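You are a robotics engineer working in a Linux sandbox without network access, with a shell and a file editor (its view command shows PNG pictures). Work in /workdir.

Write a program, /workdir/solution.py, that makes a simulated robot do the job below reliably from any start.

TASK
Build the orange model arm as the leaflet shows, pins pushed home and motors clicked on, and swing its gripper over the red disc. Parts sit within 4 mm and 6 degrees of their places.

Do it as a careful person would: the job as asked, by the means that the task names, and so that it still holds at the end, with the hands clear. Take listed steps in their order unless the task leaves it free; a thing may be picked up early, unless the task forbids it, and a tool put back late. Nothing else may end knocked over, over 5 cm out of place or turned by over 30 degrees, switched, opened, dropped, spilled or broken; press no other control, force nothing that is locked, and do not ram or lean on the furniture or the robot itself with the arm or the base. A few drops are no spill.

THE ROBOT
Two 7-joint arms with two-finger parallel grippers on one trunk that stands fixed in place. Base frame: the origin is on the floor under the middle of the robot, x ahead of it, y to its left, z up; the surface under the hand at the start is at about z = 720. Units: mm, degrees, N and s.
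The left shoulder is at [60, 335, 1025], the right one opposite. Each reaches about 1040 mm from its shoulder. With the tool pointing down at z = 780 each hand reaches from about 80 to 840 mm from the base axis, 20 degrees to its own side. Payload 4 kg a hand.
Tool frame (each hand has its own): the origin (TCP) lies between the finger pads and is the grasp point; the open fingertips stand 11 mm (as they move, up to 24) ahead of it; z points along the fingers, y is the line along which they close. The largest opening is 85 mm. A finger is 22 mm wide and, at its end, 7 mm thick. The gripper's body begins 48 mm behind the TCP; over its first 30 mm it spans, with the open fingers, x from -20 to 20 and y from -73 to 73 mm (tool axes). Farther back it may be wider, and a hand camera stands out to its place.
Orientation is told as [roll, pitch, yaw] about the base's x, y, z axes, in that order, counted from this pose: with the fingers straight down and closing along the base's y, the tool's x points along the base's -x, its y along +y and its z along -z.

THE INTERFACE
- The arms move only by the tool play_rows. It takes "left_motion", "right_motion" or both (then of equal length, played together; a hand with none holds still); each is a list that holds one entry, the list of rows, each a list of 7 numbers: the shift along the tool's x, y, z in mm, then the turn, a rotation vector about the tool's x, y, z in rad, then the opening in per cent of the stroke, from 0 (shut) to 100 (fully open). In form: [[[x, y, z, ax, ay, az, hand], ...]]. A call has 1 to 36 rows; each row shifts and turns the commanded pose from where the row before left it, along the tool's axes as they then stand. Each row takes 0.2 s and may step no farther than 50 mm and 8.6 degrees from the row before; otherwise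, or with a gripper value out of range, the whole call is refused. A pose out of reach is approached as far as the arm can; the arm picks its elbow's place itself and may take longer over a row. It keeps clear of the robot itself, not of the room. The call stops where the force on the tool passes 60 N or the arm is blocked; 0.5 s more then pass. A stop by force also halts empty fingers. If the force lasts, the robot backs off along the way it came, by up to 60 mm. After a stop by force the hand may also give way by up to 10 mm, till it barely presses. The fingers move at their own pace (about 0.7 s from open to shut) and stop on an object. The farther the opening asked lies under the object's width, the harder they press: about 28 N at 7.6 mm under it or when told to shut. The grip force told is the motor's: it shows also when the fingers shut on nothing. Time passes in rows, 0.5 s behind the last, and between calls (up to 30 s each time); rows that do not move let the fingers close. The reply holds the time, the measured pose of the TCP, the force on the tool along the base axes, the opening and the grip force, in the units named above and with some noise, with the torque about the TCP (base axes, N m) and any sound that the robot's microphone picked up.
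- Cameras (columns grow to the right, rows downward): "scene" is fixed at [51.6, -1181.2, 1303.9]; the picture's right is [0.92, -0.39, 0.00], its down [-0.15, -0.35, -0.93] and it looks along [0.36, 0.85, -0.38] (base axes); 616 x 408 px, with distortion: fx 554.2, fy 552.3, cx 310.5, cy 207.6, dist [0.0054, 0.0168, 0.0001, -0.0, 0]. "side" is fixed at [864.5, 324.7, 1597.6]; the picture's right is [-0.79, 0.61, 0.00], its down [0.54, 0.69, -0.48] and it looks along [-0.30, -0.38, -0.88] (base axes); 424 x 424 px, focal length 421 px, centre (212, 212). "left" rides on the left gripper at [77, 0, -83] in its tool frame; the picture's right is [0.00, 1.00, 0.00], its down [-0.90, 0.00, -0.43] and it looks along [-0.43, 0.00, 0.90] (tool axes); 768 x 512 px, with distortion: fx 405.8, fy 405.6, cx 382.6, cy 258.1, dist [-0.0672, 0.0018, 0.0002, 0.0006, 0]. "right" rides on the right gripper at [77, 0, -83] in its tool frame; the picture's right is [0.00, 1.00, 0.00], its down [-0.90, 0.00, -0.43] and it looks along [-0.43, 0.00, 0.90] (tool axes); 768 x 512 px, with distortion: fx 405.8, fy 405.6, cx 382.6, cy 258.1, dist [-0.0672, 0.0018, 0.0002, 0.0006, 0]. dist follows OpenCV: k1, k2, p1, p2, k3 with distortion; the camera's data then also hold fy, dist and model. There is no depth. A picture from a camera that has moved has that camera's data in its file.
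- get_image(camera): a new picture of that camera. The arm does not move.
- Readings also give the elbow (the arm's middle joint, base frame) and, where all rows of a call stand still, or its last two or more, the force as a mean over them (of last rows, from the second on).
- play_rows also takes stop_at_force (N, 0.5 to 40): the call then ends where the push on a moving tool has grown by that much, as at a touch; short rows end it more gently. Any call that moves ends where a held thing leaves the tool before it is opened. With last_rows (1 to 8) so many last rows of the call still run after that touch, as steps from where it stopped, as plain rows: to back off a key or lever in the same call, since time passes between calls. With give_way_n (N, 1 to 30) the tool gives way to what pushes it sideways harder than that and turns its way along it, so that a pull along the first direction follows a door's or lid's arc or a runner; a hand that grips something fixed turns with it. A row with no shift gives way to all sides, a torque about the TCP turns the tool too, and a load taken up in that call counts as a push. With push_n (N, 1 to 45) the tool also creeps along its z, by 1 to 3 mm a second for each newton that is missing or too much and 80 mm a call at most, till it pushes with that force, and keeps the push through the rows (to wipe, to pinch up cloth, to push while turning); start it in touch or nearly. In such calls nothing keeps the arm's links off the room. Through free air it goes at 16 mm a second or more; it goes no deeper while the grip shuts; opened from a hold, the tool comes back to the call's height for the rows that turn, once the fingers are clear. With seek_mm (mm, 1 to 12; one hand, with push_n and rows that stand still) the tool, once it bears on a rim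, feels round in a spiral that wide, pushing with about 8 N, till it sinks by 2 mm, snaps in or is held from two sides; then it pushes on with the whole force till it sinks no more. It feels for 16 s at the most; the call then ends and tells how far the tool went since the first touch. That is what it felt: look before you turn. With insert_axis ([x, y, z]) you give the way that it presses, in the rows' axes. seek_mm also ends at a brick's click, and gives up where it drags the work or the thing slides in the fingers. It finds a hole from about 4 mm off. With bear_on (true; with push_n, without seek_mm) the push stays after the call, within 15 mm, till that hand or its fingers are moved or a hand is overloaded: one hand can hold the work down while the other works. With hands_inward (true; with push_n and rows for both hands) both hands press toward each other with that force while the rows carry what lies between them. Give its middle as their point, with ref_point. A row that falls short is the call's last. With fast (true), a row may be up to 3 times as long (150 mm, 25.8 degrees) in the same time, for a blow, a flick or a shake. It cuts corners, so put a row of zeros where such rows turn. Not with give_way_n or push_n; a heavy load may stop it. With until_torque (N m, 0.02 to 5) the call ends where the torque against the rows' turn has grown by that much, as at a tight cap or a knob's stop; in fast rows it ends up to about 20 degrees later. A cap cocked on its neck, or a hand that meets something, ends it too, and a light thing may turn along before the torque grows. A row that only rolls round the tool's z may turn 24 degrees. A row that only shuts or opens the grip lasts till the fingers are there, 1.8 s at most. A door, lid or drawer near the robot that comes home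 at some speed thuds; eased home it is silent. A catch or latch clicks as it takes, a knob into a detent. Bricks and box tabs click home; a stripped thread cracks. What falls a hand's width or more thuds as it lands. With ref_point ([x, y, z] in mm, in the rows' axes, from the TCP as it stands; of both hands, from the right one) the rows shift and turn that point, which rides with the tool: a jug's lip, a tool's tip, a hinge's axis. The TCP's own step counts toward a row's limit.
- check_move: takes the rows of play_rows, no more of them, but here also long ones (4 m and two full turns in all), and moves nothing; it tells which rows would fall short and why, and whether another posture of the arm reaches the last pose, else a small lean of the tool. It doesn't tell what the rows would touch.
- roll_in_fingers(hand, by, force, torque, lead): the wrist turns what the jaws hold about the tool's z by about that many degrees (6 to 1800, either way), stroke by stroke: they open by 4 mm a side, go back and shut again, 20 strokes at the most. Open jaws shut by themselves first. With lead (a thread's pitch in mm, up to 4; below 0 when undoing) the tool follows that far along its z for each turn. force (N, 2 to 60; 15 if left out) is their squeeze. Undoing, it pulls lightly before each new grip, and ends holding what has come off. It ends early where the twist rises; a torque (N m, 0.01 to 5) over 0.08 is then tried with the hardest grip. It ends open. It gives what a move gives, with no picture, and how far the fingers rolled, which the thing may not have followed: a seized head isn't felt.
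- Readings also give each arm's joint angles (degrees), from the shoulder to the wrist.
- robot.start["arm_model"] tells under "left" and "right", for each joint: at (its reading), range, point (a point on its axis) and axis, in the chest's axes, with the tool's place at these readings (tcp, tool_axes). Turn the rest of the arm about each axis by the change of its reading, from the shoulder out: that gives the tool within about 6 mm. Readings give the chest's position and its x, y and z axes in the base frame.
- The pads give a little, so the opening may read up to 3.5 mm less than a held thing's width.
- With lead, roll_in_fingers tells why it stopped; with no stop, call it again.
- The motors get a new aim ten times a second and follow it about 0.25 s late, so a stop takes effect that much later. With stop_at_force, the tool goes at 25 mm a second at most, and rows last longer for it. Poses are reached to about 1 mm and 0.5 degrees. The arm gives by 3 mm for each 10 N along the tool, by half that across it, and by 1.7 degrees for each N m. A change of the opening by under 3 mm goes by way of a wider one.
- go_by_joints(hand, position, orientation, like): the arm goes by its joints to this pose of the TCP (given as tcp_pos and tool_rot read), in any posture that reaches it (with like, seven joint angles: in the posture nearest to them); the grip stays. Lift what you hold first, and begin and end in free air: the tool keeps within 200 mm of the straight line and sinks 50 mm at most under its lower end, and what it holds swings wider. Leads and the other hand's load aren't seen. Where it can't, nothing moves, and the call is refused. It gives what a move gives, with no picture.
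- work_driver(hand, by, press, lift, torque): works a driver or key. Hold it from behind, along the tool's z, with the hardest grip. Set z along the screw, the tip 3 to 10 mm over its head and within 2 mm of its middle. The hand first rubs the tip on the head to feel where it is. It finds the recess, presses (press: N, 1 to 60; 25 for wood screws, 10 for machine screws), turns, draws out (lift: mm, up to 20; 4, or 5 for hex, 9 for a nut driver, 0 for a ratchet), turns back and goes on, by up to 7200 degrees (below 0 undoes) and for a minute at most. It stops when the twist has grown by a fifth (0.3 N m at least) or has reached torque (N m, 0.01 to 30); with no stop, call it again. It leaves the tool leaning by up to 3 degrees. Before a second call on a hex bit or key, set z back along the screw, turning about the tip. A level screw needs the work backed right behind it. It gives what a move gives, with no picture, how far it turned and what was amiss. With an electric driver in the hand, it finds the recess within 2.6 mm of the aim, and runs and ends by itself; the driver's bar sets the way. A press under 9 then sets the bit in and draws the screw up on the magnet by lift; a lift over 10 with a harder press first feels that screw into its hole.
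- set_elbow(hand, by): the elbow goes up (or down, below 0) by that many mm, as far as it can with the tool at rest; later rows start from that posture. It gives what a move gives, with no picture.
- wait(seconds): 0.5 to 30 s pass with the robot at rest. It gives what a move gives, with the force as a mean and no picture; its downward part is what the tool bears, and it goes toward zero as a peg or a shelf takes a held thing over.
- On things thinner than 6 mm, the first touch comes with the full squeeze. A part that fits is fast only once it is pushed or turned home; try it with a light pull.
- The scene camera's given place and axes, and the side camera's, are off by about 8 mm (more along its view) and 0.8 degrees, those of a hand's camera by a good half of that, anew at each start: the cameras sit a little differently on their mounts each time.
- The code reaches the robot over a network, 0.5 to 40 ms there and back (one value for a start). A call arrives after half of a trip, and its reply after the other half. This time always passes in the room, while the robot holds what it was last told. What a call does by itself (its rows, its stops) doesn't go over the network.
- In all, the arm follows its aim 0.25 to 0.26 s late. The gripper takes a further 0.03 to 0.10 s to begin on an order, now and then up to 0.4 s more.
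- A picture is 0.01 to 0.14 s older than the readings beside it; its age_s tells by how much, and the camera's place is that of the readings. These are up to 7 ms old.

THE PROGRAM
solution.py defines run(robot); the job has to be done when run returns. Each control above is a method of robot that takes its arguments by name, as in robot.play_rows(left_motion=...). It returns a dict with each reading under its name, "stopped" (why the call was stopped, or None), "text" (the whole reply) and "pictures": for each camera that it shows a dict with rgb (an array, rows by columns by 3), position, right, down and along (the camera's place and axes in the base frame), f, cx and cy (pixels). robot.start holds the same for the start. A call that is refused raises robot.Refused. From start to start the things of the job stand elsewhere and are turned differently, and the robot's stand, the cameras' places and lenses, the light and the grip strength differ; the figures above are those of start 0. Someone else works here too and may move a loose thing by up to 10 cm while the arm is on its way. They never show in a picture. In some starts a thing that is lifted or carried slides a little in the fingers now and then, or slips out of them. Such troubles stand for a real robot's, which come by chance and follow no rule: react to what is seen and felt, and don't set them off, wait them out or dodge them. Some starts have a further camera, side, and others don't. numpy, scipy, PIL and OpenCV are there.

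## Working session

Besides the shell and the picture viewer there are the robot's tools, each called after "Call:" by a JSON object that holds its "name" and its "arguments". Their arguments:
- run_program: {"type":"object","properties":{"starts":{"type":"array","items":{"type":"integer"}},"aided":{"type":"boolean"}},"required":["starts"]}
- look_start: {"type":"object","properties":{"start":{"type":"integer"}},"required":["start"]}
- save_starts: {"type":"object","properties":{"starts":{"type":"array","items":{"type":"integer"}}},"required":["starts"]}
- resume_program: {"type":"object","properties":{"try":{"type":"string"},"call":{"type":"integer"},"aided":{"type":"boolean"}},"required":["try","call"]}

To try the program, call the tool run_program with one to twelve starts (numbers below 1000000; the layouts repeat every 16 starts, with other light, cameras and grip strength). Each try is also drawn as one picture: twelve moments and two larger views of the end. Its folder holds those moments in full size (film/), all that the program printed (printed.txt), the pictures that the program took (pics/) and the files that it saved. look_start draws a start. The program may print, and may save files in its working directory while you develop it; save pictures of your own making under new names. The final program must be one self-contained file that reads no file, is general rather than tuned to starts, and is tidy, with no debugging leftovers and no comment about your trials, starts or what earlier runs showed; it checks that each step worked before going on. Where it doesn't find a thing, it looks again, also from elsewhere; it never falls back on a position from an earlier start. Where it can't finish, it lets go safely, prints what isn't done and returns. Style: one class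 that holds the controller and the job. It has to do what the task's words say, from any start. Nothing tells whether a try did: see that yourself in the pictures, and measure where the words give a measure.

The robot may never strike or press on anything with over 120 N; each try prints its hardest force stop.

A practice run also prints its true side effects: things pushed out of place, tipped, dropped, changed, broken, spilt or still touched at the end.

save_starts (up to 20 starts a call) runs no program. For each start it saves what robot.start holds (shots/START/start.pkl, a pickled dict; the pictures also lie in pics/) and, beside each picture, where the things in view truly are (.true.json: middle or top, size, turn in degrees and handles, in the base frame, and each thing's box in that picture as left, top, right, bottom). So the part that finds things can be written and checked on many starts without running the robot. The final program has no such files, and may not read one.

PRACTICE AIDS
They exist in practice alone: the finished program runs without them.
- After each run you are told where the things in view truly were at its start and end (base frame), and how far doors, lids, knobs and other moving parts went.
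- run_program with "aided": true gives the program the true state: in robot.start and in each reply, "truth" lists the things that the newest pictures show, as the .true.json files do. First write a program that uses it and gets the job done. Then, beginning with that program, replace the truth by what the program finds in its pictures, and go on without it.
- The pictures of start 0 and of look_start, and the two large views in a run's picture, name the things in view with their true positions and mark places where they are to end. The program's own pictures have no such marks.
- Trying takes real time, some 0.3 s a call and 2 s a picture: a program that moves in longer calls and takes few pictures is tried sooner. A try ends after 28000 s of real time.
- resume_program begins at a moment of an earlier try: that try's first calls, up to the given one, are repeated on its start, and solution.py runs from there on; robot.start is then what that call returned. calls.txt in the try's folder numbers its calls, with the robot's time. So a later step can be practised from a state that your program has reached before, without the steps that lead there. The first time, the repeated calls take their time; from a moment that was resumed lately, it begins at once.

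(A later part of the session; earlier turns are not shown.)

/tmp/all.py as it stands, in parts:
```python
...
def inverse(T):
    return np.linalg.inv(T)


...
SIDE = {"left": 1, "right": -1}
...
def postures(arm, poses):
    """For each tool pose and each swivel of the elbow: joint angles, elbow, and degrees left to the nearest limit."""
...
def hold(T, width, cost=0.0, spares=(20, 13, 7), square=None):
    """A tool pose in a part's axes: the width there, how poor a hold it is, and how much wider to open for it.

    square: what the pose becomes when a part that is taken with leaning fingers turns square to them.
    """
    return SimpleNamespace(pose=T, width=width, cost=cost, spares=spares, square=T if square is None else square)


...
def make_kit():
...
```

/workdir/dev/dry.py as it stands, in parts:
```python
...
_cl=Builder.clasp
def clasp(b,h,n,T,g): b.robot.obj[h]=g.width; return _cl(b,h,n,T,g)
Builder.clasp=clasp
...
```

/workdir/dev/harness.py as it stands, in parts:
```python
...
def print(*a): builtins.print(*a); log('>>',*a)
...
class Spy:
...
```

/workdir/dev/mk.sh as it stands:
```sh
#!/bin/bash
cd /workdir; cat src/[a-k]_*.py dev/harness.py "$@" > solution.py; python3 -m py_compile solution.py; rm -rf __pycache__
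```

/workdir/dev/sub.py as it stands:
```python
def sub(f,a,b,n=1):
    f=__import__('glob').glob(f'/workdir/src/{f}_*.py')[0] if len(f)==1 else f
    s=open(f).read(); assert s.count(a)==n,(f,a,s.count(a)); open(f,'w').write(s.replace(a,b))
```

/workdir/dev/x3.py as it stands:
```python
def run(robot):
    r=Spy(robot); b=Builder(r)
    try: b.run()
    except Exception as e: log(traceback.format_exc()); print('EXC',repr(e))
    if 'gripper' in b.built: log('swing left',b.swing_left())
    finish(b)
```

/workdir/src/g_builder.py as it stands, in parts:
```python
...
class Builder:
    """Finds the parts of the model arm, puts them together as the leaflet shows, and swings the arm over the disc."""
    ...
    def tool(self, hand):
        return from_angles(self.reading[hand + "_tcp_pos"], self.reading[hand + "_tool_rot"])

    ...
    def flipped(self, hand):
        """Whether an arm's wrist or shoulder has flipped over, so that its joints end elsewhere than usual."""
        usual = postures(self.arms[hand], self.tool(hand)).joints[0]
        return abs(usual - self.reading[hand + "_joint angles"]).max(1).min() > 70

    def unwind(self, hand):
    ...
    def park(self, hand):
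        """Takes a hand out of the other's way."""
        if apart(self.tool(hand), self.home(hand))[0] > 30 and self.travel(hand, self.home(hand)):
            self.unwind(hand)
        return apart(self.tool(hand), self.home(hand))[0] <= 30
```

```bash
cd /workdir; sed -i 's/def clasp(b,h,n,T,g): b.robot.obj\[h\]=g.width; return _cl(b,h,n,T,g)/def clasp(b,h,n,T,g,*a): b.robot.obj[h]=g.width; return _cl(b,h,n,T,g,*a)/' dev/dry.py; (python3 dev/dry.py 10 9 0 1 2 3 4 5 > /tmp/d1.txt &  python3 dev/dry.py 6 7 8 11 12 13 14 15 > /tmp/d2.txt; wait); cat /tmp/d1.txt /tmp/d2.txt | cut -c1-900
```

```text
layout 10 [575. -90.] calls 255 sim 480 cpu 64:  | lower arm l1/0.9 passTrue eye l75/164 -> r15/0.2 | shoulder pin l40/4.5 -> l33/3.9 +shoulder pin r45 | forearm r0/0.0 eye l75/16 -> r0/1.2 | elbow pin r25/4.4 (detour 2s 25r) -> r0/2.1 +elbow pin r45 | gripper r15/0.2 eye l75/164 -> r15/1.4 +forearm r0 left -0.6
layout 9 [575.  10.] calls 263 sim 522 cpu 47:  | lower arm l1/0.6 passTrue eye l75/151 -> r15/0.5 | shoulder pin l40/4.4 -> l33/3.7 +shoulder pin r45 | forearm r15/0.2 eye l75/164 -> r15/0.5 | elbow pin l25/3.7 -> l0/2.2 +elbow pin r45 | gripper l0/0.0 eye r60/150 -> l0/1.0 +forearm r0 left -0.6
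layout 0 [575.  10.] calls 262 sim 512 cpu 43:  | lower arm r44/4.9 passTrue eye r60/30 -> l0/0.5 | shoulder pin l40/4.4 -> l33/3.7 +shoulder pin r45 | forearm r0/0.0 eye l75/16 -> r0/1.5 | elbow pin l25/3.7 -> l0/2.2 +elbow pin r45 | gripper r0/0.8 eye l60/30 -> r0/0.1 +forearm r0 left -0.6
layout 1 [675. -40.] calls 277 sim 508 cpu 56:  | turret l45/5.7 passTrue -> r30/1.4 | lower arm l45/7.5 passTrue eye l75/164 -> r15/0.3 | shoulder pin l10/5.6 passTrue -> r21/2.5 +shoulder pin r45 | forearm r16/0.4 eye l60/150 -> r0/0.2 | elbow pin r25/4.5 -> r15/3.2 +elbow pin r45 | gripper r45/2.6 eye l60/30 -> r45/4.5 +forearm r0 left -0.6
layout 2 [575. -90.] calls 266 sim 507 cpu 49:  | lower arm l1/0.3 passTrue eye l75/164 -> r15/0.2 | shoulder pin l5/4.7 passTrue -> r21/2.3 +shoulder pin r45 | forearm r0/0.0 eye l75/164 -> r0/1.2 | elbow pin r25/4.4 -> r0/2.1 +elbow pin r45 | gripper r0/1.0 eye l60/150 -> r0/0.0 +forearm r0 left -0.6
layout 3 [575. 110.] calls 278 sim 572 cpu 45:  | lower arm l1/0.6 passTrue eye l60/45 -> r15/0.9 | gripper l0/0.0 laid | shoulder pin l40/4.4 -> l21/3.4 +shoulder pin r45 | forearm l15/0.4 eye r75/151 -> l15/0.6 | elbow pin l25/3.6 -> l0/1.8 +elbow pin l45 | gripper l0/0.0 eye r60/30 -> l0/0.6 +forearm r15 left -0.6
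layout 4 [575.  10.] calls 264 sim 521 cpu 41:  | lower arm l1/4.2 passTrue eye l75/151 -> r15/0.5 | shoulder pin l40/4.4 -> l33/3.7 +shoulder pin r45 | forearm r0/0.0 eye l75/16 -> r0/1.5 | elbow pin l25/3.7 -> l0/2.2 +elbow pin r45 | gripper l15/0.5 (detour 2s 35r) eye r75/164 -> l15/2.1 +forearm r0 left -0.6
layout 5 [625.  10.] calls 264 sim 520 cpu 35:  | lower arm l29/1.6 passTrue eye l75/164 -> r15/0.5 | shoulder pin l40/4.4 -> l33/3.7 +shoulder pin r45 | forearm r15/0.2 eye l75/164 -> r15/0.5 | elbow pin l25/3.7 -> l0/2.2 +elbow pin l45 | gripper r0/1.2 eye l60/150 -> r0/0.1 +forearm r0 left -0.6
layout 6 [625.  60.] calls 263 sim 509 cpu 48:  | lower arm l1/0.6 passTrue eye l75/151 -> r15/0.7 | shoulder pin l40/4.4 -> l21/3.6 +shoulder pin r45 | forearm r15/0.9 eye l75/164 -> r15/0.7 | elbow pin l25/3.6 -> l0/2.0 +elbow pin l45 | gripper l15/0.2 eye r60/38 -> l15/1.9 +forearm r15 left -0.6
layout 7 [575.  10.] calls 264 sim 525 cpu 47:  | lower arm l14/0.2 passTrue eye l75/151 -> r15/0.5 | shoulder pin l40/4.4 -> l33/3.7 +shoulder pin r45 | forearm r0/0.0 eye l75/16 -> r0/1.5 | elbow pin l25/3.7 -> l0/2.2 +elbow pin r45 | gripper l0/0.0 eye r60/150 -> l0/1.0 +forearm r0 left -0.6
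layout 8 [575. -40.] calls 258 sim 488 cpu 43:  | lower arm l1/0.8 passTrue eye l75/164 -> r15/0.3 | shoulder pin l40/4.4 -> l33/3.7 +shoulder pin r45 | forearm r0/0.0 eye l60/150 -> r0/0.2 | elbow pin l25/3.8 -> l0/2.4 +elbow pin r45 | conduit r0/0.0 (detour 2s 18r) -> r0/0.2 | gripper r0/0.0 eye l60/30 -> r0/0.0 +forearm r0 left -0.6
layout 11 [625.  10.] calls 263 sim 518 cpu 44:  | lower arm l1/1.6 passTrue eye l75/164 -> r15/0.5 | shoulder pin l40/4.4 -> l33/3.7 +shoulder pin r45 | forearm r16/0.4 eye l75/164 -> r0/0.4 | elbow pin l25/3.7 -> l0/2.2 +elbow pin l45 | gripper r0/0.7 eye l60/150 -> r0/0.1 +forearm r0 left -0.6
layout 12 [625.  10.] calls 257 sim 468 cpu 44:  | lower arm r31/1.7 passTrue eye r60/142 -> l15/0.4 | shoulder pin l40/4.4 -> l33/3.7 +shoulder pin r45 | forearm r15/0.2 eye l75/16 -> r15/0.5 | elbow pin l25/3.7 -> l0/2.2 +elbow pin l45 | gripper l30/0.7 eye r60/142 -> l30/3.4 +forearm r0 left -0.6
layout 13 [625.  10.] calls 262 sim 519 cpu 43:  | turret l30/1.4 -> l30/2.5 | lower arm l0/3.1 passTrue eye l75/164 -> r15/0.5 | shoulder pin l40/4.4 -> l33/3.7 +shoulder pin r45 | forearm r15/0.2 eye l75/164 -> r15/0.5 | elbow pin l25/3.7 -> l0/2.2 +elbow pin l45 | conduit l15/2.2 (detour 2s 40r) -> l15/0.6 | gripper r0/0.4 eye l60/150 -> r0/0.1 +forearm r0 left -0.6
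layout 14 [625.  60.] calls 263 sim 534 cpu 33:  | lower arm l16/0.2 passTrue eye l75/151 -> r15/0.7 | shoulder pin l40/4.4 -> l21/3.6 +shoulder pin r45 | forearm r0/2.7 eye l75/16 -> r0/1.6 | elbow pin l25/3.6 -> l0/2.0 +elbow pin l45 | gripper r15/0.8 eye l75/16 -> r15/1.4 +forearm r15 left -0.6
layout 15 [575. -40.] calls 257 sim 472 cpu 41:  | lower arm l15/4.5 passTrue eye l75/164 -> r15/0.3 | shoulder pin l40/4.4 -> l33/3.7 +shoulder pin r45 | forearm r0/0.0 eye l75/16 -> r0/1.4 | elbow pin l25/3.8 -> l0/2.4 +elbow pin r45 | gripper r0/0.3 eye l60/30 -> r0/0.0 +forearm r0 left -0.6
```

```bash
cd /workdir; sed -n 210,220p runs/016_start9/calls.txt | cut -c1-150; cat > dev/x5.py <<'E'
def run(robot):
    P=pickle.load(open('/workdir/runs/016_start9/v209r.pkl','rb'))
    b=Builder.__new__(Builder); vars(b).update(P['state']); b.robot=Spy(robot); b.reading=robot.start; b.kit=make_kit(); b.recent=[]
    load=b.held.pop('left'); T=b.aim['left']@inverse(load.pose)
    b.aim={h:b.tool(h) for h in SIDE}; b.opening['right']=0
    b.held['right']=SimpleNamespace(name=load.name,**vars(hold(inverse(T)@b.tool('right'),27.6)))
    print(b.reading['left_joint angles'], b.flipped('left'))
    print(b.park('left'), b.reading['left_joint angles'], b.robot.n)
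E
bash dev/mk.sh dev/x5.py
```

```text
210 347.1 s play_rows
211 348.3 s play_rows
212 349.0 s play_rows
213 350.4 s play_rows
214 351.5 s play_rows
215 352.6 s play_rows
216 353.7 s play_rows
217 354.0 s check_move
218 354.1 s check_move
219 354.3 s check_move
220 354.4 s check_move
```

Call:
{"name": "resume_program", "arguments": {"try": "016_start9", "call": 216}}

```text
start 9: the program ran to its end; ended at 368 s after 13 calls; force stops 0; side effects: am lower is still touched; picture: runs/017_start9/film.png
truly, at the start (base frame, mm): disc post middle [668.0, -337.0, 754.0], turned -128.0 degrees; disc cradle middle [766.0, -380.0, 730.0], turned 58.0 degrees; model disc middle [494.0, -297.0, 729.0], turned -124.0 degrees; arm pedestal middle [455.0, 204.0, 743.0], turned 32.0 degrees; arm turret middle [395.0, 306.0, 748.0], turned 8.0 degrees; lower arm middle [692.0, 41.0, 735.0], turned 76.0 degrees; joint pin middle [666.0, 215.0, 740.0], turned -90.0 degrees; forearm middle [683.0, -132.0, 742.0], turned -109.0 degrees; joint pin middle [665.0, 145.0, 739.0], turned -90.0 degrees; model gripper middle [688.0, 279.0, 760.0], turned 76.0 degrees; cable conduit middle [422.0, -213.0, 743.0], turned 175.0 degrees; model motor middle [474.0, -50.0, 735.0], turned -150.0 degrees; model motor middle [465.0, 84.0, 735.0], turned -121.0 degrees; planet gear middle [556.0, 660.0, 736.0], turned -90.0 degrees; model arm leaflet middle [902.0, -98.0, 853.0], turned -96.0 degrees; planet gear middle [646.0, 660.0, 736.0], turned -68.0 degrees
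truly, at the end (base frame, mm): disc post middle [576.0, -135.0, 764.0], turned 112.0 degrees; disc cradle middle [576.0, -135.0, 800.0], turned 89.0 degrees; model disc middle [577.0, -135.0, 813.0], turned 75.0 degrees; arm pedestal middle [576.0, 10.0, 753.0], turned -134.0 degrees; arm turret middle [580.0, 18.0, 782.0], turned -114.0 degrees; lower arm middle [483.0, -72.0, 856.0], turned 18.0 degrees; joint pin middle [666.0, 215.0, 740.0], turned -90.0 degrees; forearm middle [683.0, -132.0, 742.0], turned -109.0 degrees; joint pin middle [665.0, 145.0, 739.0], turned -90.0 degrees; model gripper middle [688.0, 279.0, 760.0], turned 76.0 degrees; cable conduit middle [422.0, -213.0, 743.0], turned 175.0 degrees; model motor middle [590.0, 40.0, 793.0], turned -110.0 degrees; model motor middle [465.0, 84.0, 735.0], turned -121.0 degrees; planet gear middle [556.0, 660.0, 736.0], turned -90.0 degrees; model arm leaflet middle [902.0, -98.0, 853.0], turned -96.0 degrees; planet gear middle [646.0, 660.0, 736.0], turned -68.0 degrees
[-12.5, 38.8, -46.7, 126.5, 38.3, -15.1, 36.8] True
False [-110.6, 26.8, -80.6, 125.1, 51.6, -18.3, 22.7] 13
```

```bash
cd /workdir; cut -c1-330 runs/017_start9/log.txt
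```

```text
>> [-12.5, 38.8, -46.7, 126.5, 38.3, -15.1, 36.8] True
 check: left hand would fall short: row 15, 16, 17, 18, 19, 20, 21, 22, 23, 24, 25 (row 15: joint 5, 7 at its end (1 is at the shoulder); short by 5.0 mm and 11.0 degrees; another posture of the arm reaches the last pose)
 check: left hand would fall short: row 14, 15, 16, 17, 18, 19, 20, 21, 22, 23, 24, 25 (row 14: joint 5, 7 at its end (1 is at the shoulder); short by 1.0 mm and 3.0 degrees; another posture of the arm reaches the last pose)
 check: left hand would fall short: row 15, 16, 17, 18, 19, 20, 21, 22, 23, 24, 25, 26 (row 15: joint 5, 7 at its end (1 is at the shoulder); short by 5.0 mm and 8.0 degrees; another posture of the arm reaches the last pose)
 #5 364s/7.0 l 18  [535.2, 565.7, 1132.8] [-63.3, 48.1, 115.3] F [-0.1, 1.3, -0.2] w 0.0 23.1 J [-111   27  -81  125   52  -18   23]
 check: left hand would fall short: row 11, 12, 13, 14, 15, 16, 17, 18, 19, 20 (row 11: joint 6, 7 at its end (1 is at the shoulder); short by 9.0 mm and 21.0 degrees; another posture of the arm reaches the last pose)
 check: left hand would fall short: row 11, 12, 13, 14, 15, 16, 17, 18, 19, 20 (row 11: joint 6, 7 at its end (1 is at the shoulder); short by 9.0 mm and 21.0 degrees; another posture of the arm reaches the last pose)
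 check: left hand would fall short: row 11, 12, 13, 14, 15, 16, 17, 18, 19, 20 (row 11: joint 6, 7 at its end (1 is at the shoulder); short by 9.0 mm and 21.0 degrees; another posture of the arm reaches the last pose)
 check: left hand would fall short: row 11, 12, 13, 14, 15, 16, 17, 18, 19, 20 (row 11: joint 6, 7 at its end (1 is at the shoulder); short by 9.0 mm and 21.0 degrees; another posture of the arm reaches the last pose)
 check: left hand would fall short: row 15, 16, 17, 18, 19, 20, 21, 22, 23, 24, 25 (row 15: joint 5, 7 at its end (1 is at the shoulder); short by 8.0 mm and 18.0 degrees; another posture of the arm reaches the last pose)
 check: left hand would fall short: row 15, 16, 17, 18, 19, 20, 21, 22, 23, 24, 25 (row 15: joint 5, 7 at its end (1 is at the shoulder); short by 8.0 mm and 18.0 degrees; another posture of the arm reaches the last pose)
 check: left hand would fall short: row 15, 16, 17, 18, 19, 20, 21, 22, 23, 24, 25 (row 15: joint 5, 7 at its end (1 is at the shoulder); short by 8.0 mm and 18.0 degrees; another posture of the arm reaches the last pose)
 check: left hand would fall short: row 11, 12, 13, 14, 15, 16, 17, 18, 19, 20 (row 11: joint 6, 7 at its end (1 is at the shoulder); short by 9.0 mm and 21.0 degrees; another posture of the arm reaches the last pose)
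>> False [-110.6, 26.8, -80.6, 125.1, 51.6, -18.3, 22.7] 13
```

```bash
cd /workdir; cat > /tmp/e1.py <<'E'
exec(open('dev/sub.py').read())
sub('g','''        usual = postures(self.arms[hand], self.tool(hand)).joints[0]
        return abs(usual - self.reading[hand + "_joint angles"]).max(1).min() > 70
''','''        usual, joints = postures(self.arms[hand], self.tool(hand)).joints[0], self.reading[hand + "_joint angles"]
        return joints[5] < 0 or abs(usual - joints).max(1).min() > 70
''')
E
python3 /tmp/e1.py; bash dev/mk.sh dev/x5.py
```

```text
(no output)
```

Call:
{"name": "resume_program", "arguments": {"try": "016_start9", "call": 216}}

```text
start 9: the program ran to its end; ended at 371 s after 8 calls; force stops 0; side effects: am lower is still touched; picture: runs/018_start9/film.png
truly, at the start (base frame, mm): disc post middle [668.0, -337.0, 754.0], turned -128.0 degrees; disc cradle middle [766.0, -380.0, 730.0], turned 58.0 degrees; model disc middle [494.0, -297.0, 729.0], turned -124.0 degrees; arm pedestal middle [455.0, 204.0, 743.0], turned 32.0 degrees; arm turret middle [395.0, 306.0, 748.0], turned 8.0 degrees; lower arm middle [692.0, 41.0, 735.0], turned 76.0 degrees; joint pin middle [666.0, 215.0, 740.0], turned -90.0 degrees; forearm middle [683.0, -132.0, 742.0], turned -109.0 degrees; joint pin middle [665.0, 145.0, 739.0], turned -90.0 degrees; model gripper middle [688.0, 279.0, 760.0], turned 76.0 degrees; cable conduit middle [422.0, -213.0, 743.0], turned 175.0 degrees; model motor middle [474.0, -50.0, 735.0], turned -150.0 degrees; model motor middle [465.0, 84.0, 735.0], turned -121.0 degrees; planet gear middle [556.0, 660.0, 736.0], turned -90.0 degrees; model arm leaflet middle [902.0, -98.0, 853.0],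 turned -96.0 degrees; planet gear middle [646.0, 660.0, 736.0], turned -68.0 degrees
truly, at the end (base frame, mm): disc post middle [576.0, -135.0, 764.0], turned 112.0 degrees; disc cradle middle [576.0, -135.0, 800.0], turned 89.0 degrees; model disc middle [577.0, -135.0, 813.0], turned 75.0 degrees; arm pedestal middle [576.0, 10.0, 753.0], turned -134.0 degrees; arm turret middle [580.0, 18.0, 782.0], turned -114.0 degrees; lower arm middle [483.0, -72.0, 856.0], turned 18.0 degrees; joint pin middle [666.0, 215.0, 740.0], turned -90.0 degrees; forearm middle [683.0, -132.0, 742.0], turned -109.0 degrees; joint pin middle [665.0, 145.0, 739.0], turned -90.0 degrees; model gripper middle [688.0, 279.0, 760.0], turned 76.0 degrees; cable conduit middle [422.0, -213.0, 743.0], turned 175.0 degrees; model motor middle [590.0, 40.0, 793.0], turned -110.0 degrees; model motor middle [465.0, 84.0, 735.0], turned -121.0 degrees; model arm leaflet middle [902.0, -98.0, 853.0], turned -96.0 degrees; planet gear middle [556.0, 660.0, 736.0], turned -90.0 degrees; green plug middle [550.0, -518.0, 728.0], turned -90.0 degrees
[-12.5, 38.8, -46.7, 126.5, 38.3, -15.1, 36.8] True
True [-58.1, 21.2, -47.8, 75.5, 15.6, 90.0, 122.1] 8
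```

```bash
cd /workdir; bash dev/mk.sh dev/x3.py; rm -rf /tmp/src_019; cp -r src /tmp/src_019; df -h . | tail -1; du -sh runs
```

```text
/dev/vda        252G  3.9G   78G   5% /
2.4G	runs
```

Call:
{"name": "run_program", "arguments": {"starts": [26,25,18,19,20,22,23,24,17,28]}}

```text
start 26: the program ran to its end; ended at 732 s after 461 calls; force stops 0; side effects: none; picture: runs/019_start26/film.png
truly, at the start (base frame, mm): disc post middle [692.0, -42.0, 754.0], turned -68.0 degrees; disc cradle middle [504.0, -540.0, 730.0], turned -30.0 degrees; model disc middle [502.0, -433.0, 729.0], turned 33.0 degrees; arm pedestal middle [433.0, 106.0, 743.0], turned 86.0 degrees; arm turret middle [714.0, 188.0, 748.0], turned -167.0 degrees; lower arm middle [398.0, -29.0, 734.0], turned -36.0 degrees; joint pin middle [666.0, 115.0, 740.0], turned -90.0 degrees; forearm middle [681.0, -325.0, 742.0], turned 70.0 degrees; joint pin middle [665.0, 45.0, 739.0], turned -90.0 degrees; model gripper middle [737.0, -111.0, 760.0], turned -165.0 degrees; cable conduit middle [411.0, -206.0, 743.0], turned 128.0 degrees; model motor middle [494.0, -194.0, 735.0], turned 84.0 degrees; model motor middle [397.0, -442.0, 735.0], turned 137.0 degrees
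truly, at the end (base frame, mm): disc post middle [576.0, -234.0, 764.0], turned 116.0 degrees; disc cradle middle [577.0, -234.0, 800.0], turned -7.0 degrees; model disc middle [577.0, -234.0, 813.0], turned -130.0 degrees; arm pedestal middle [576.0, -90.0, 753.0], turned 41.0 degrees; arm turret middle [577.0, -82.0, 782.0], turned -93.0 degrees; lower arm middle [576.0, -87.0, 847.0], turned -92.0 degrees; joint pin middle [567.0, -94.0, 796.0], turned -94.0 degrees; forearm middle [577.0, -137.0, 907.0], turned -90.0 degrees; joint pin middle [568.0, -81.0, 898.0], turned -92.0 degrees; model gripper middle [578.0, -235.0, 889.0], turned -90.0 degrees; cable conduit middle [577.0, -159.0, 934.0], turned -90.0 degrees; model motor middle [578.0, -58.0, 793.0], turned 172.0 degrees; model motor middle [577.0, -80.0, 936.0], turned 0.0 degrees; planet gear middle [556.0, 560.0, 736.0], turned -90.0 degrees; green lead middle [443.0, -655.0, 723.0]; green plug middle [550.0, -618.0, 728.0], turned -90.0 degrees
The arm is built, and its gripper hangs over the disc.
built 13 real 1181 robot 983

start 25: the program ran to its end; ended at 825 s after 512 calls; force stops 0; side effects: none; picture: runs/019_start25/film.png
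truly, at the start (base frame, mm): disc post middle [668.0, -337.0, 754.0], turned -128.0 degrees; disc cradle middle [766.0, -380.0, 730.0], turned 58.0 degrees; model disc middle [494.0, -297.0, 729.0], turned -124.0 degrees; arm pedestal middle [455.0, 204.0, 743.0], turned 32.0 degrees; arm turret middle [395.0, 306.0, 748.0], turned 8.0 degrees; lower arm middle [692.0, 41.0, 735.0], turned 76.0 degrees; joint pin middle [666.0, 215.0, 740.0], turned -90.0 degrees; forearm middle [683.0, -132.0, 742.0], turned -109.0 degrees; joint pin middle [665.0, 145.0, 739.0], turned -90.0 degrees; model gripper middle [688.0, 279.0, 760.0], turned 76.0 degrees; cable conduit middle [422.0, -213.0, 743.0], turned 175.0 degrees; model motor middle [474.0, -50.0, 735.0], turned -150.0 degrees; model motor middle [465.0, 84.0, 735.0], turned -121.0 degrees
truly, at the end (base frame, mm): disc post middle [576.0, -135.0, 764.0], turned -79.0 degrees; disc cradle middle [577.0, -135.0, 800.0], turned 123.0 degrees; model disc middle [576.0, -136.0, 813.0], turned 77.0 degrees; arm pedestal middle [576.0, 10.0, 753.0], turned -51.0 degrees; arm turret middle [577.0, 18.0, 782.0], turned -93.0 degrees; lower arm middle [577.0, 13.0, 847.0], turned -92.0 degrees; joint pin middle [567.0, 6.0, 796.0], turned -95.0 degrees; forearm middle [577.0, -37.0, 907.0], turned -90.0 degrees; joint pin middle [568.0, 20.0, 897.0], turned -90.0 degrees; model gripper middle [577.0, -135.0, 889.0], turned -90.0 degrees; cable conduit middle [576.0, -59.0, 934.0], turned 90.0 degrees; model motor middle [579.0, 42.0, 793.0], turned 24.0 degrees; model motor middle [577.0, 20.0, 936.0], turned -112.0 degrees; green lead middle [443.0, -555.0, 723.0]; green plug middle [550.0, -518.0, 728.0], turned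 -90.0 degrees; green plug middle [550.0, -592.0, 728.0], turned -90.0 degrees
The arm is built, and its gripper hangs over the disc.
built 13 real 1369 robot 1153

start 18: the program ran to its end; ended at 814 s after 505 calls; force stops 0; side effects: none; picture: runs/019_start18/film.png
truly, at the start (base frame, mm): disc post middle [469.0, -101.0, 754.0], turned 162.0 degrees; disc cradle middle [389.0, -406.0, 730.0], turned 103.0 degrees; model disc middle [501.0, -508.0, 729.0], turned -94.0 degrees; arm pedestal middle [469.0, 31.0, 743.0], turned 79.0 degrees; arm turret middle [469.0, 150.0, 748.0], turned -31.0 degrees; lower arm middle [624.0, 188.0, 734.0], turned 70.0 degrees; joint pin middle [666.0, 115.0, 740.0], turned -90.0 degrees; forearm middle [692.0, -451.0, 742.0], turned 6.0 degrees; joint pin middle [665.0, 45.0, 739.0], turned -90.0 degrees; model gripper middle [383.0, 122.0, 760.0], turned -4.0 degrees; cable conduit middle [409.0, -149.0, 743.0], turned 179.0 degrees; model motor middle [424.0, -40.0, 735.0], turned 94.0 degrees; model motor middle [603.0, 128.0, 735.0], turned 15.0 degrees
truly, at the end (base frame, mm): disc post middle [576.0, -235.0, 764.0], turned -18.0 degrees; disc cradle middle [577.0, -235.0, 800.0], turned -108.0 degrees; model disc middle [577.0, -235.0, 813.0], turned -33.0 degrees; arm pedestal middle [576.0, -90.0, 753.0], turned -170.0 degrees; arm turret middle [577.0, -82.0, 782.0], turned -94.0 degrees; lower arm middle [577.0, -87.0, 847.0], turned 88.0 degrees; joint pin middle [567.0, -94.0, 796.0], turned -75.0 degrees; forearm middle [577.0, -137.0, 907.0], turned -90.0 degrees; joint pin middle [568.0, -80.0, 897.0], turned -92.0 degrees; model gripper middle [576.0, -236.0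, 889.0], turned -90.0 degrees; cable conduit middle [576.0, -159.0, 934.0], turned -90.0 degrees; model motor middle [579.0, -58.0, 793.0], turned -61.0 degrees; model motor middle [577.0, -80.0, 936.0], turned -38.0 degrees; planet gear middle [556.0, 560.0, 736.0], turned -90.0 degrees; sun gear middle [556.0, 650.0, 753.0], turned -90.0 degrees; green lead middle [443.0, -655.0, 723.0]
The arm is built, and its gripper hangs over the disc.
built 13 real 1317 robot 1089

start 19: the program ran to its end; ended at 794 s after 480 calls; force stops 0; side effects: none; picture: runs/019_start19/film.png
truly, at the start (base frame, mm): disc post middle [584.0, -266.0, 754.0], turned -67.0 degrees; disc cradle middle [567.0, -177.0, 730.0], turned -33.0 degrees; model disc middle [471.0, -104.0, 729.0], turned -122.0 degrees; arm pedestal middle [392.0, 156.0, 743.0], turned 0.0 degrees; arm turret middle [415.0, 352.0, 748.0], turned -6.0 degrees; lower arm middle [470.0, 75.0, 734.0], turned -177.0 degrees; joint pin middle [666.0, 315.0, 740.0], turned -90.0 degrees; forearm middle [683.0, 59.0, 742.0], turned 98.0 degrees; joint pin middle [665.0, 245.0, 739.0], turned -90.0 degrees; model gripper middle [500.0, 165.0, 760.0], turned -60.0 degrees; cable conduit middle [595.0, -338.0, 743.0], turned -35.0 degrees; model motor middle [481.0, 241.0, 735.0], turned 46.0 degrees; model motor middle [478.0, -181.0, 735.0], turned -168.0 degrees; green plug middle [550.0, -418.0, 728.0], turned -90.0 degrees
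truly, at the end (base frame, mm): disc post middle [576.0, -35.0, 764.0], turned 23.0 degrees; disc cradle middle [577.0, -35.0, 800.0], turned -153.0 degrees; model disc middle [577.0, -35.0, 813.0], turned -129.0 degrees; arm pedestal middle [576.0, 110.0, 753.0], turned -92.0 degrees; arm turret middle [577.0, 118.0, 782.0], turned -94.0 degrees; lower arm middle [576.0, 113.0, 847.0], turned -92.0 degrees; joint pin middle [567.0, 107.0, 797.0], turned -94.0 degrees; forearm middle [576.0, 63.0, 907.0], turned -90.0 degrees; joint pin middle [567.0, 119.0, 897.0], turned -92.0 degrees; model gripper middle [576.0, -35.0, 889.0], turned 90.0 degrees; cable conduit middle [576.0, 41.0, 934.0], turned 89.0 degrees; model motor middle [578.0, 141.0, 793.0], turned -169.0 degrees; model motor middle [576.0, 120.0, 936.0], turned 8.0 degrees; green lead middle [443.0, -455.0, 723.0]; yellow lead middle [443.0, -590.0, 723.0]; green plug middle [550.0, -492.0, 728.0], turned -90.0 degrees
The arm is built, and its gripper hangs over the disc.
built 13 real 1239 robot 1049

start 20: the program ran to its end; ended at 901 s after 492 calls; force stops 0; side effects: am pin1 on the floor; picture: runs/019_start20/film.png
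truly, at the start (base frame, mm): disc post middle [707.0, -39.0, 754.0], turned -15.0 degrees; disc cradle middle [463.0, -346.0, 730.0], turned -86.0 degrees; model disc middle [425.0, -214.0, 729.0], turned 166.0 degrees; arm pedestal middle [389.0, 210.0, 743.0], turned -95.0 degrees; arm turret middle [489.0, 151.0, 748.0], turned -12.0 degrees; lower arm middle [490.0, -34.0, 734.0], turned 3.0 degrees; joint pin middle [666.0, 215.0, 740.0], turned -90.0 degrees; forearm middle [692.0, -196.0, 742.0], turned -117.0 degrees; joint pin middle [665.0, 145.0, 739.0], turned -90.0 degrees; model gripper middle [712.0, 52.0, 760.0], turned -11.0 degrees; cable conduit middle [403.0, -62.0, 743.0], turned 49.0 degrees; model motor middle [427.0, 27.0, 735.0], turned 79.0 degrees; model motor middle [556.0, -232.0, 735.0], turned -30.0 degrees
truly, at the end (base frame, mm): disc post middle [576.0, -135.0, 764.0], turned 43.0 degrees; disc cradle middle [577.0, -135.0, 800.0], turned 2.0 degrees; model disc middle [577.0, -135.0, 813.0], turned -135.0 degrees; arm pedestal middle [576.0, 10.0, 753.0], turned -60.0 degrees; arm turret middle [579.0, 17.0, 782.0], turned -119.0 degrees; lower arm middle [577.0, 14.0, 848.0], turned 61.0 degrees; joint pin middle [565.0, 10.0, 796.0], turned -119.0 degrees; forearm middle [553.0, -29.0, 909.0], turned -119.0 degrees; joint pin middle [249.0, 232.0, 11.0], turned -1.0 degrees; model gripper middle [712.0, 52.0, 760.0], turned -11.0 degrees; cable conduit middle [403.0, -62.0, 743.0], turned 49.0 degrees; model motor middle [591.0, 38.0, 793.0], turned 58.0 degrees; model motor middle [581.0, 22.0, 936.0], turned -78.0 degrees; green lead middle [443.0, -555.0, 723.0]; green plug middle [550.0, -518.0, 728.0], turned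 -90.0 degrees; green plug middle [550.0, -592.0, 728.0], turned -90.0 degrees
The forearm slipped out of the fingers.
Stopped: the elbow pin was not found.
Not done: the elbow pin; the conduit; the gripper; the swing over the disc.
built 10 real 1388 robot 1082

start 22: the program ran to its end; ended at 786 s after 474 calls; force stops 0; side effects: none; picture: runs/019_start22/film.png
truly, at the start (base frame, mm): disc post middle [428.0, -20.0, 754.0], turned -83.0 degrees; disc cradle middle [452.0, -190.0, 730.0], turned -41.0 degrees; model disc middle [531.0, -346.0, 729.0], turned -24.0 degrees; arm pedestal middle [756.0, 61.0, 743.0], turned -60.0 degrees; arm turret middle [497.0, 230.0, 748.0], turned 98.0 degrees; lower arm middle [497.0, 47.0, 734.0], turned -109.0 degrees; joint pin middle [716.0, 265.0, 740.0], turned -90.0 degrees; forearm middle [749.0, -187.0, 742.0], turned -79.0 degrees; joint pin middle [715.0, 195.0, 739.0], turned -90.0 degrees; model gripper middle [558.0, 333.0, 760.0], turned 33.0 degrees; cable conduit middle [650.0, -356.0, 743.0], turned 62.0 degrees; model motor middle [454.0, 17.0, 735.0], turned -2.0 degrees; model motor middle [453.0, -87.0, 735.0], turned -78.0 degrees; green plug middle [600.0, -468.0, 728.0], turned -90.0 degrees
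truly, at the end (base frame, mm): disc post middle [626.0, -85.0, 764.0], turned -52.0 degrees; disc cradle middle [627.0, -85.0, 800.0], turned 51.0 degrees; model disc middle [627.0, -85.0, 813.0], turned 141.0 degrees; arm pedestal middle [626.0, 60.0, 753.0], turned -77.0 degrees; arm turret middle [627.0, 68.0, 782.0], turned -93.0 degrees; lower arm middle [626.0, 63.0, 847.0], turned 89.0 degrees; joint pin middle [618.0, 56.0, 797.0], turned -93.0 degrees; forearm middle [627.0, 13.0, 907.0], turned -90.0 degrees; joint pin middle [618.0, 70.0, 898.0], turned -90.0 degrees; model gripper middle [628.0, -85.0, 889.0], turned -90.0 degrees; cable conduit middle [627.0, -9.0, 934.0], turned 90.0 degrees; model motor middle [628.0, 92.0, 793.0], turned 44.0 degrees; model motor middle [627.0, 70.0, 936.0], turned 75.0 degrees; green lead middle [493.0, -505.0, 723.0]; yellow lead middle [493.0, -640.0, 723.0]; green plug middle [600.0, -542.0, 728.0], turned -90.0 degrees
The arm is built, and its gripper hangs over the disc.
built 13 real 1189 robot 991

start 23: the program ran to its end; ended at 870 s after 524 calls; force stops 0; side effects: none; picture: runs/019_start23/film.png
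truly, at the start (base frame, mm): disc post middle [636.0, -260.0, 754.0], turned -152.0 degrees; disc cradle middle [604.0, -377.0, 730.0], turned 47.0 degrees; model disc middle [501.0, -332.0, 729.0], turned 95.0 degrees; arm pedestal middle [416.0, 77.0, 743.0], turned 103.0 degrees; arm turret middle [455.0, 291.0, 748.0], turned -177.0 degrees; lower arm middle [765.0, 213.0, 734.0], turned 44.0 degrees; joint pin middle [666.0, 215.0, 740.0], turned -90.0 degrees; forearm middle [724.0, -230.0, 742.0], turned -104.0 degrees; joint pin middle [665.0, 145.0, 739.0], turned -90.0 degrees; model gripper middle [552.0, 306.0, 760.0], turned 151.0 degrees; cable conduit middle [414.0, -81.0, 743.0], turned 1.0 degrees; model motor middle [729.0, 31.0, 735.0], turned -92.0 degrees; model motor middle [685.0, 38.0, 735.0], turned 1.0 degrees; model arm leaflet middle [892.0, -104.0, 853.0], turned -88.0 degrees; green plug middle [550.0, -518.0, 728.0], turned -90.0 degrees
truly, at the end (base frame, mm): disc post middle [576.0, -135.0, 764.0], turned -66.0 degrees; disc cradle middle [576.0, -135.0, 800.0], turned -108.0 degrees; model disc middle [577.0, -135.0, 813.0], turned -161.0 degrees; arm pedestal middle [576.0, 10.0, 753.0], turned 122.0 degrees; arm turret middle [577.0, 18.0, 782.0], turned -94.0 degrees; lower arm middle [577.0, 13.0, 847.0], turned -92.0 degrees; joint pin middle [568.0, 6.0, 797.0], turned -94.0 degrees; forearm middle [577.0, -37.0, 907.0], turned -90.0 degrees; joint pin middle [568.0, 19.0, 898.0], turned -90.0 degrees; model gripper middle [577.0, -135.0, 889.0], turned 90.0 degrees; cable conduit middle [577.0, -59.0, 934.0], turned 90.0 degrees; model motor middle [579.0, 42.0, 793.0], turned -142.0 degrees; model motor middle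 [577.0, 20.0, 936.0], turned 37.0 degrees; green lead middle [443.0, -555.0, 723.0]; green plug middle [550.0, -518.0, 728.0], turned -90.0 degrees; green plug middle [550.0, -592.0, 728.0], turned -90.0 degrees
The cradle slipped out of the fingers.
The forearm slipped out of the fingers.
The arm is built, and its gripper hangs over the disc.
built 13 real 1321 robot 1124

start 24: the program ran to its end; ended at 824 s after 551 calls; force stops 0; side effects: none; picture: runs/019_start24/film.png
truly, at the start (base frame, mm): disc post middle [415.0, -146.0, 754.0], turned -152.0 degrees; disc cradle middle [391.0, -331.0, 730.0], turned 61.0 degrees; model disc middle [415.0, -456.0, 729.0], turned 101.0 degrees; arm pedestal middle [451.0, 125.0, 743.0], turned -88.0 degrees; arm turret middle [407.0, 224.0, 748.0], turned 96.0 degrees; lower arm middle [389.0, -1.0, 734.0], turned 85.0 degrees; joint pin middle [666.0, 165.0, 740.0], turned -90.0 degrees; forearm middle [671.0, -302.0, 742.0], turned -90.0 degrees; joint pin middle [665.0, 95.0, 739.0], turned -90.0 degrees; model gripper middle [542.0, -273.0, 760.0], turned -91.0 degrees; cable conduit middle [737.0, -257.0, 743.0], turned 124.0 degrees; model motor middle [378.0, -77.0, 735.0], turned -178.0 degrees; model motor middle [695.0, -147.0, 735.0], turned 41.0 degrees; green plug middle [550.0, -568.0, 728.0], turned -90.0 degrees; green lead middle [443.0, -605.0, 723.0]; green plug middle [550.0, -642.0, 728.0], turned -90.0 degrees
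truly, at the end (base frame, mm): disc post middle [576.0, -185.0, 764.0], turned -125.0 degrees; disc cradle middle [577.0, -185.0, 800.0], turned 122.0 degrees; model disc middle [577.0, -185.0, 813.0], turned 84.0 degrees; arm pedestal middle [576.0, -40.0, 753.0], turned -59.0 degrees; arm turret middle [577.0, -32.0, 782.0], turned -93.0 degrees; lower arm middle [577.0, -37.0, 847.0], turned 89.0 degrees; joint pin middle [567.0, -45.0, 796.0], turned -94.0 degrees; forearm middle [577.0, -87.0, 907.0], turned -89.0 degrees; joint pin middle [568.0, -30.0, 897.0], turned -89.0 degrees; model gripper middle [579.0, -185.0, 889.0], turned 91.0 degrees; cable conduit middle [578.0, -109.0, 934.0], turned 91.0 degrees; model motor middle [578.0, -8.0, 793.0], turned -139.0 degrees; model motor middle [577.0, -30.0, 936.0], turned 164.0 degrees; green lead middle [443.0, -605.0, 723.0]; green plug middle [550.0, -568.0, 728.0], turned -90.0 degrees; planet gear middle [556.0, 610.0, 736.0], turned -90.0 degrees
The lower arm slipped out of the fingers.
The arm is built, and its gripper hangs over the disc.
built 13 real 1344 robot 1114

start 17: the program ran to its end; ended at 753 s after 480 calls; force stops 0; side effects: none; picture: runs/019_start17/film.png
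truly, at the start (base frame, mm): disc post middle [701.0, -406.0, 754.0], turned 8.0 degrees; disc cradle middle [620.0, -450.0, 730.0], turned 62.0 degrees; model disc middle [741.0, -309.0, 729.0], turned -52.0 degrees; arm pedestal middle [488.0, -1.0, 743.0], turned 36.0 degrees; arm turret middle [799.0, -30.0, 748.0], turned 16.0 degrees; lower arm middle [862.0, 136.0, 734.0], turned 21.0 degrees; joint pin middle [766.0, 165.0, 740.0], turned -90.0 degrees; forearm middle [828.0, -333.0, 742.0], turned -93.0 degrees; joint pin middle [765.0, 95.0, 739.0], turned -90.0 degrees; model gripper middle [742.0, 222.0, 760.0], turned -154.0 degrees; cable conduit middle [527.0, -182.0, 743.0], turned -161.0 degrees; model motor middle [529.0, 130.0, 735.0], turned -153.0 degrees; model motor middle [606.0, 109.0, 735.0], turned -100.0 degrees
truly, at the end (base frame, mm): disc post middle [676.0, -184.0, 764.0], turned 38.0 degrees; disc cradle middle [676.0, -184.0, 800.0], turned 122.0 degrees; model disc middle [676.0, -184.0, 813.0], turned 90.0 degrees; arm pedestal middle [676.0, -40.0, 753.0], turned 41.0 degrees; arm turret middle [677.0, -31.0, 782.0], turned -94.0 degrees; lower arm middle [676.0, -37.0, 847.0], turned -92.0 degrees; joint pin middle [667.0, -43.0, 797.0], turned -100.0 degrees; forearm middle [676.0, -87.0, 907.0], turned -90.0 degrees; joint pin middle [668.0, -29.0, 897.0], turned -90.0 degrees; model gripper middle [675.0, -185.0, 889.0], turned -90.0 degrees; cable conduit middle [676.0, -108.0, 934.0], turned -90.0 degrees; model motor middle [679.0, -8.0, 793.0], turned -160.0 degrees; model motor middle [677.0, -30.0, 936.0], turned -111.0 degrees; green lead middle [543.0, -605.0, 723.0]; green plug middle [650.0, -568.0, 728.0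], turned -90.0 degrees; planet gear middle [656.0, 610.0, 736.0], turned -90.0 degrees
The arm is built, and its gripper hangs over the disc.
built 13 real 1177 robot 984

start 28: the program ran to its end; ended at 711 s after 470 calls; force stops 0; side effects: none; picture: runs/019_start28/film.png
truly, at the start (base frame, mm): disc post middle [761.0, -360.0, 754.0], turned 30.0 degrees; disc cradle middle [555.0, -343.0, 730.0], turned 65.0 degrees; model disc middle [674.0, -424.0, 729.0], turned -32.0 degrees; arm pedestal middle [501.0, -36.0, 743.0], turned -64.0 degrees; arm turret middle [464.0, 247.0, 748.0], turned -163.0 degrees; lower arm middle [800.0, 34.0, 734.0], turned -11.0 degrees; joint pin middle [716.0, 215.0, 740.0], turned -90.0 degrees; forearm middle [750.0, -158.0, 742.0], turned -125.0 degrees; joint pin middle [715.0, 145.0, 739.0], turned -90.0 degrees; model gripper middle [583.0, 310.0, 760.0], turned 156.0 degrees; cable conduit middle [454.0, 95.0, 743.0], turned -130.0 degrees; model motor middle [429.0, -81.0, 735.0], turned -12.0 degrees; model motor middle [508.0, -167.0, 735.0], turned 93.0 degrees; green plug middle [600.0, -518.0, 728.0], turned -90.0 degrees; planet gear middle [606.0, 660.0, 736.0], turned -90.0 degrees
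truly, at the end (base frame, mm): disc post middle [626.0, -135.0, 764.0], turned 122.0 degrees; disc cradle middle [627.0, -135.0, 800.0], turned -79.0 degrees; model disc middle [626.0, -135.0, 813.0], turned -126.0 degrees; arm pedestal middle [626.0, 10.0, 753.0], turned -77.0 degrees; arm turret middle [627.0, 18.0, 782.0], turned -94.0 degrees; lower arm middle [627.0, 12.0, 847.0], turned 88.0 degrees; joint pin middle [618.0, 5.0, 797.0], turned -96.0 degrees; forearm middle [627.0, -38.0, 907.0], turned -90.0 degrees; joint pin middle [618.0, 19.0, 898.0], turned -89.0 degrees; model gripper middle [627.0, -136.0, 889.0], turned 90.0 degrees; cable conduit middle [626.0, -60.0, 934.0], turned -90.0 degrees; model motor middle [629.0, 41.0, 793.0], turned -13.0 degrees; model motor middle [627.0, 19.0, 936.0], turned -139.0 degrees; green lead middle [493.0, -555.0, 723.0]; green plug middle [600.0, -518.0, 728.0], turned -90.0 degrees; green plug middle [600.0, -592.0, 728.0], turned -90.0 degrees
The arm is built, and its gripper hangs over the disc.
built 13 real 1111 robot 942
```

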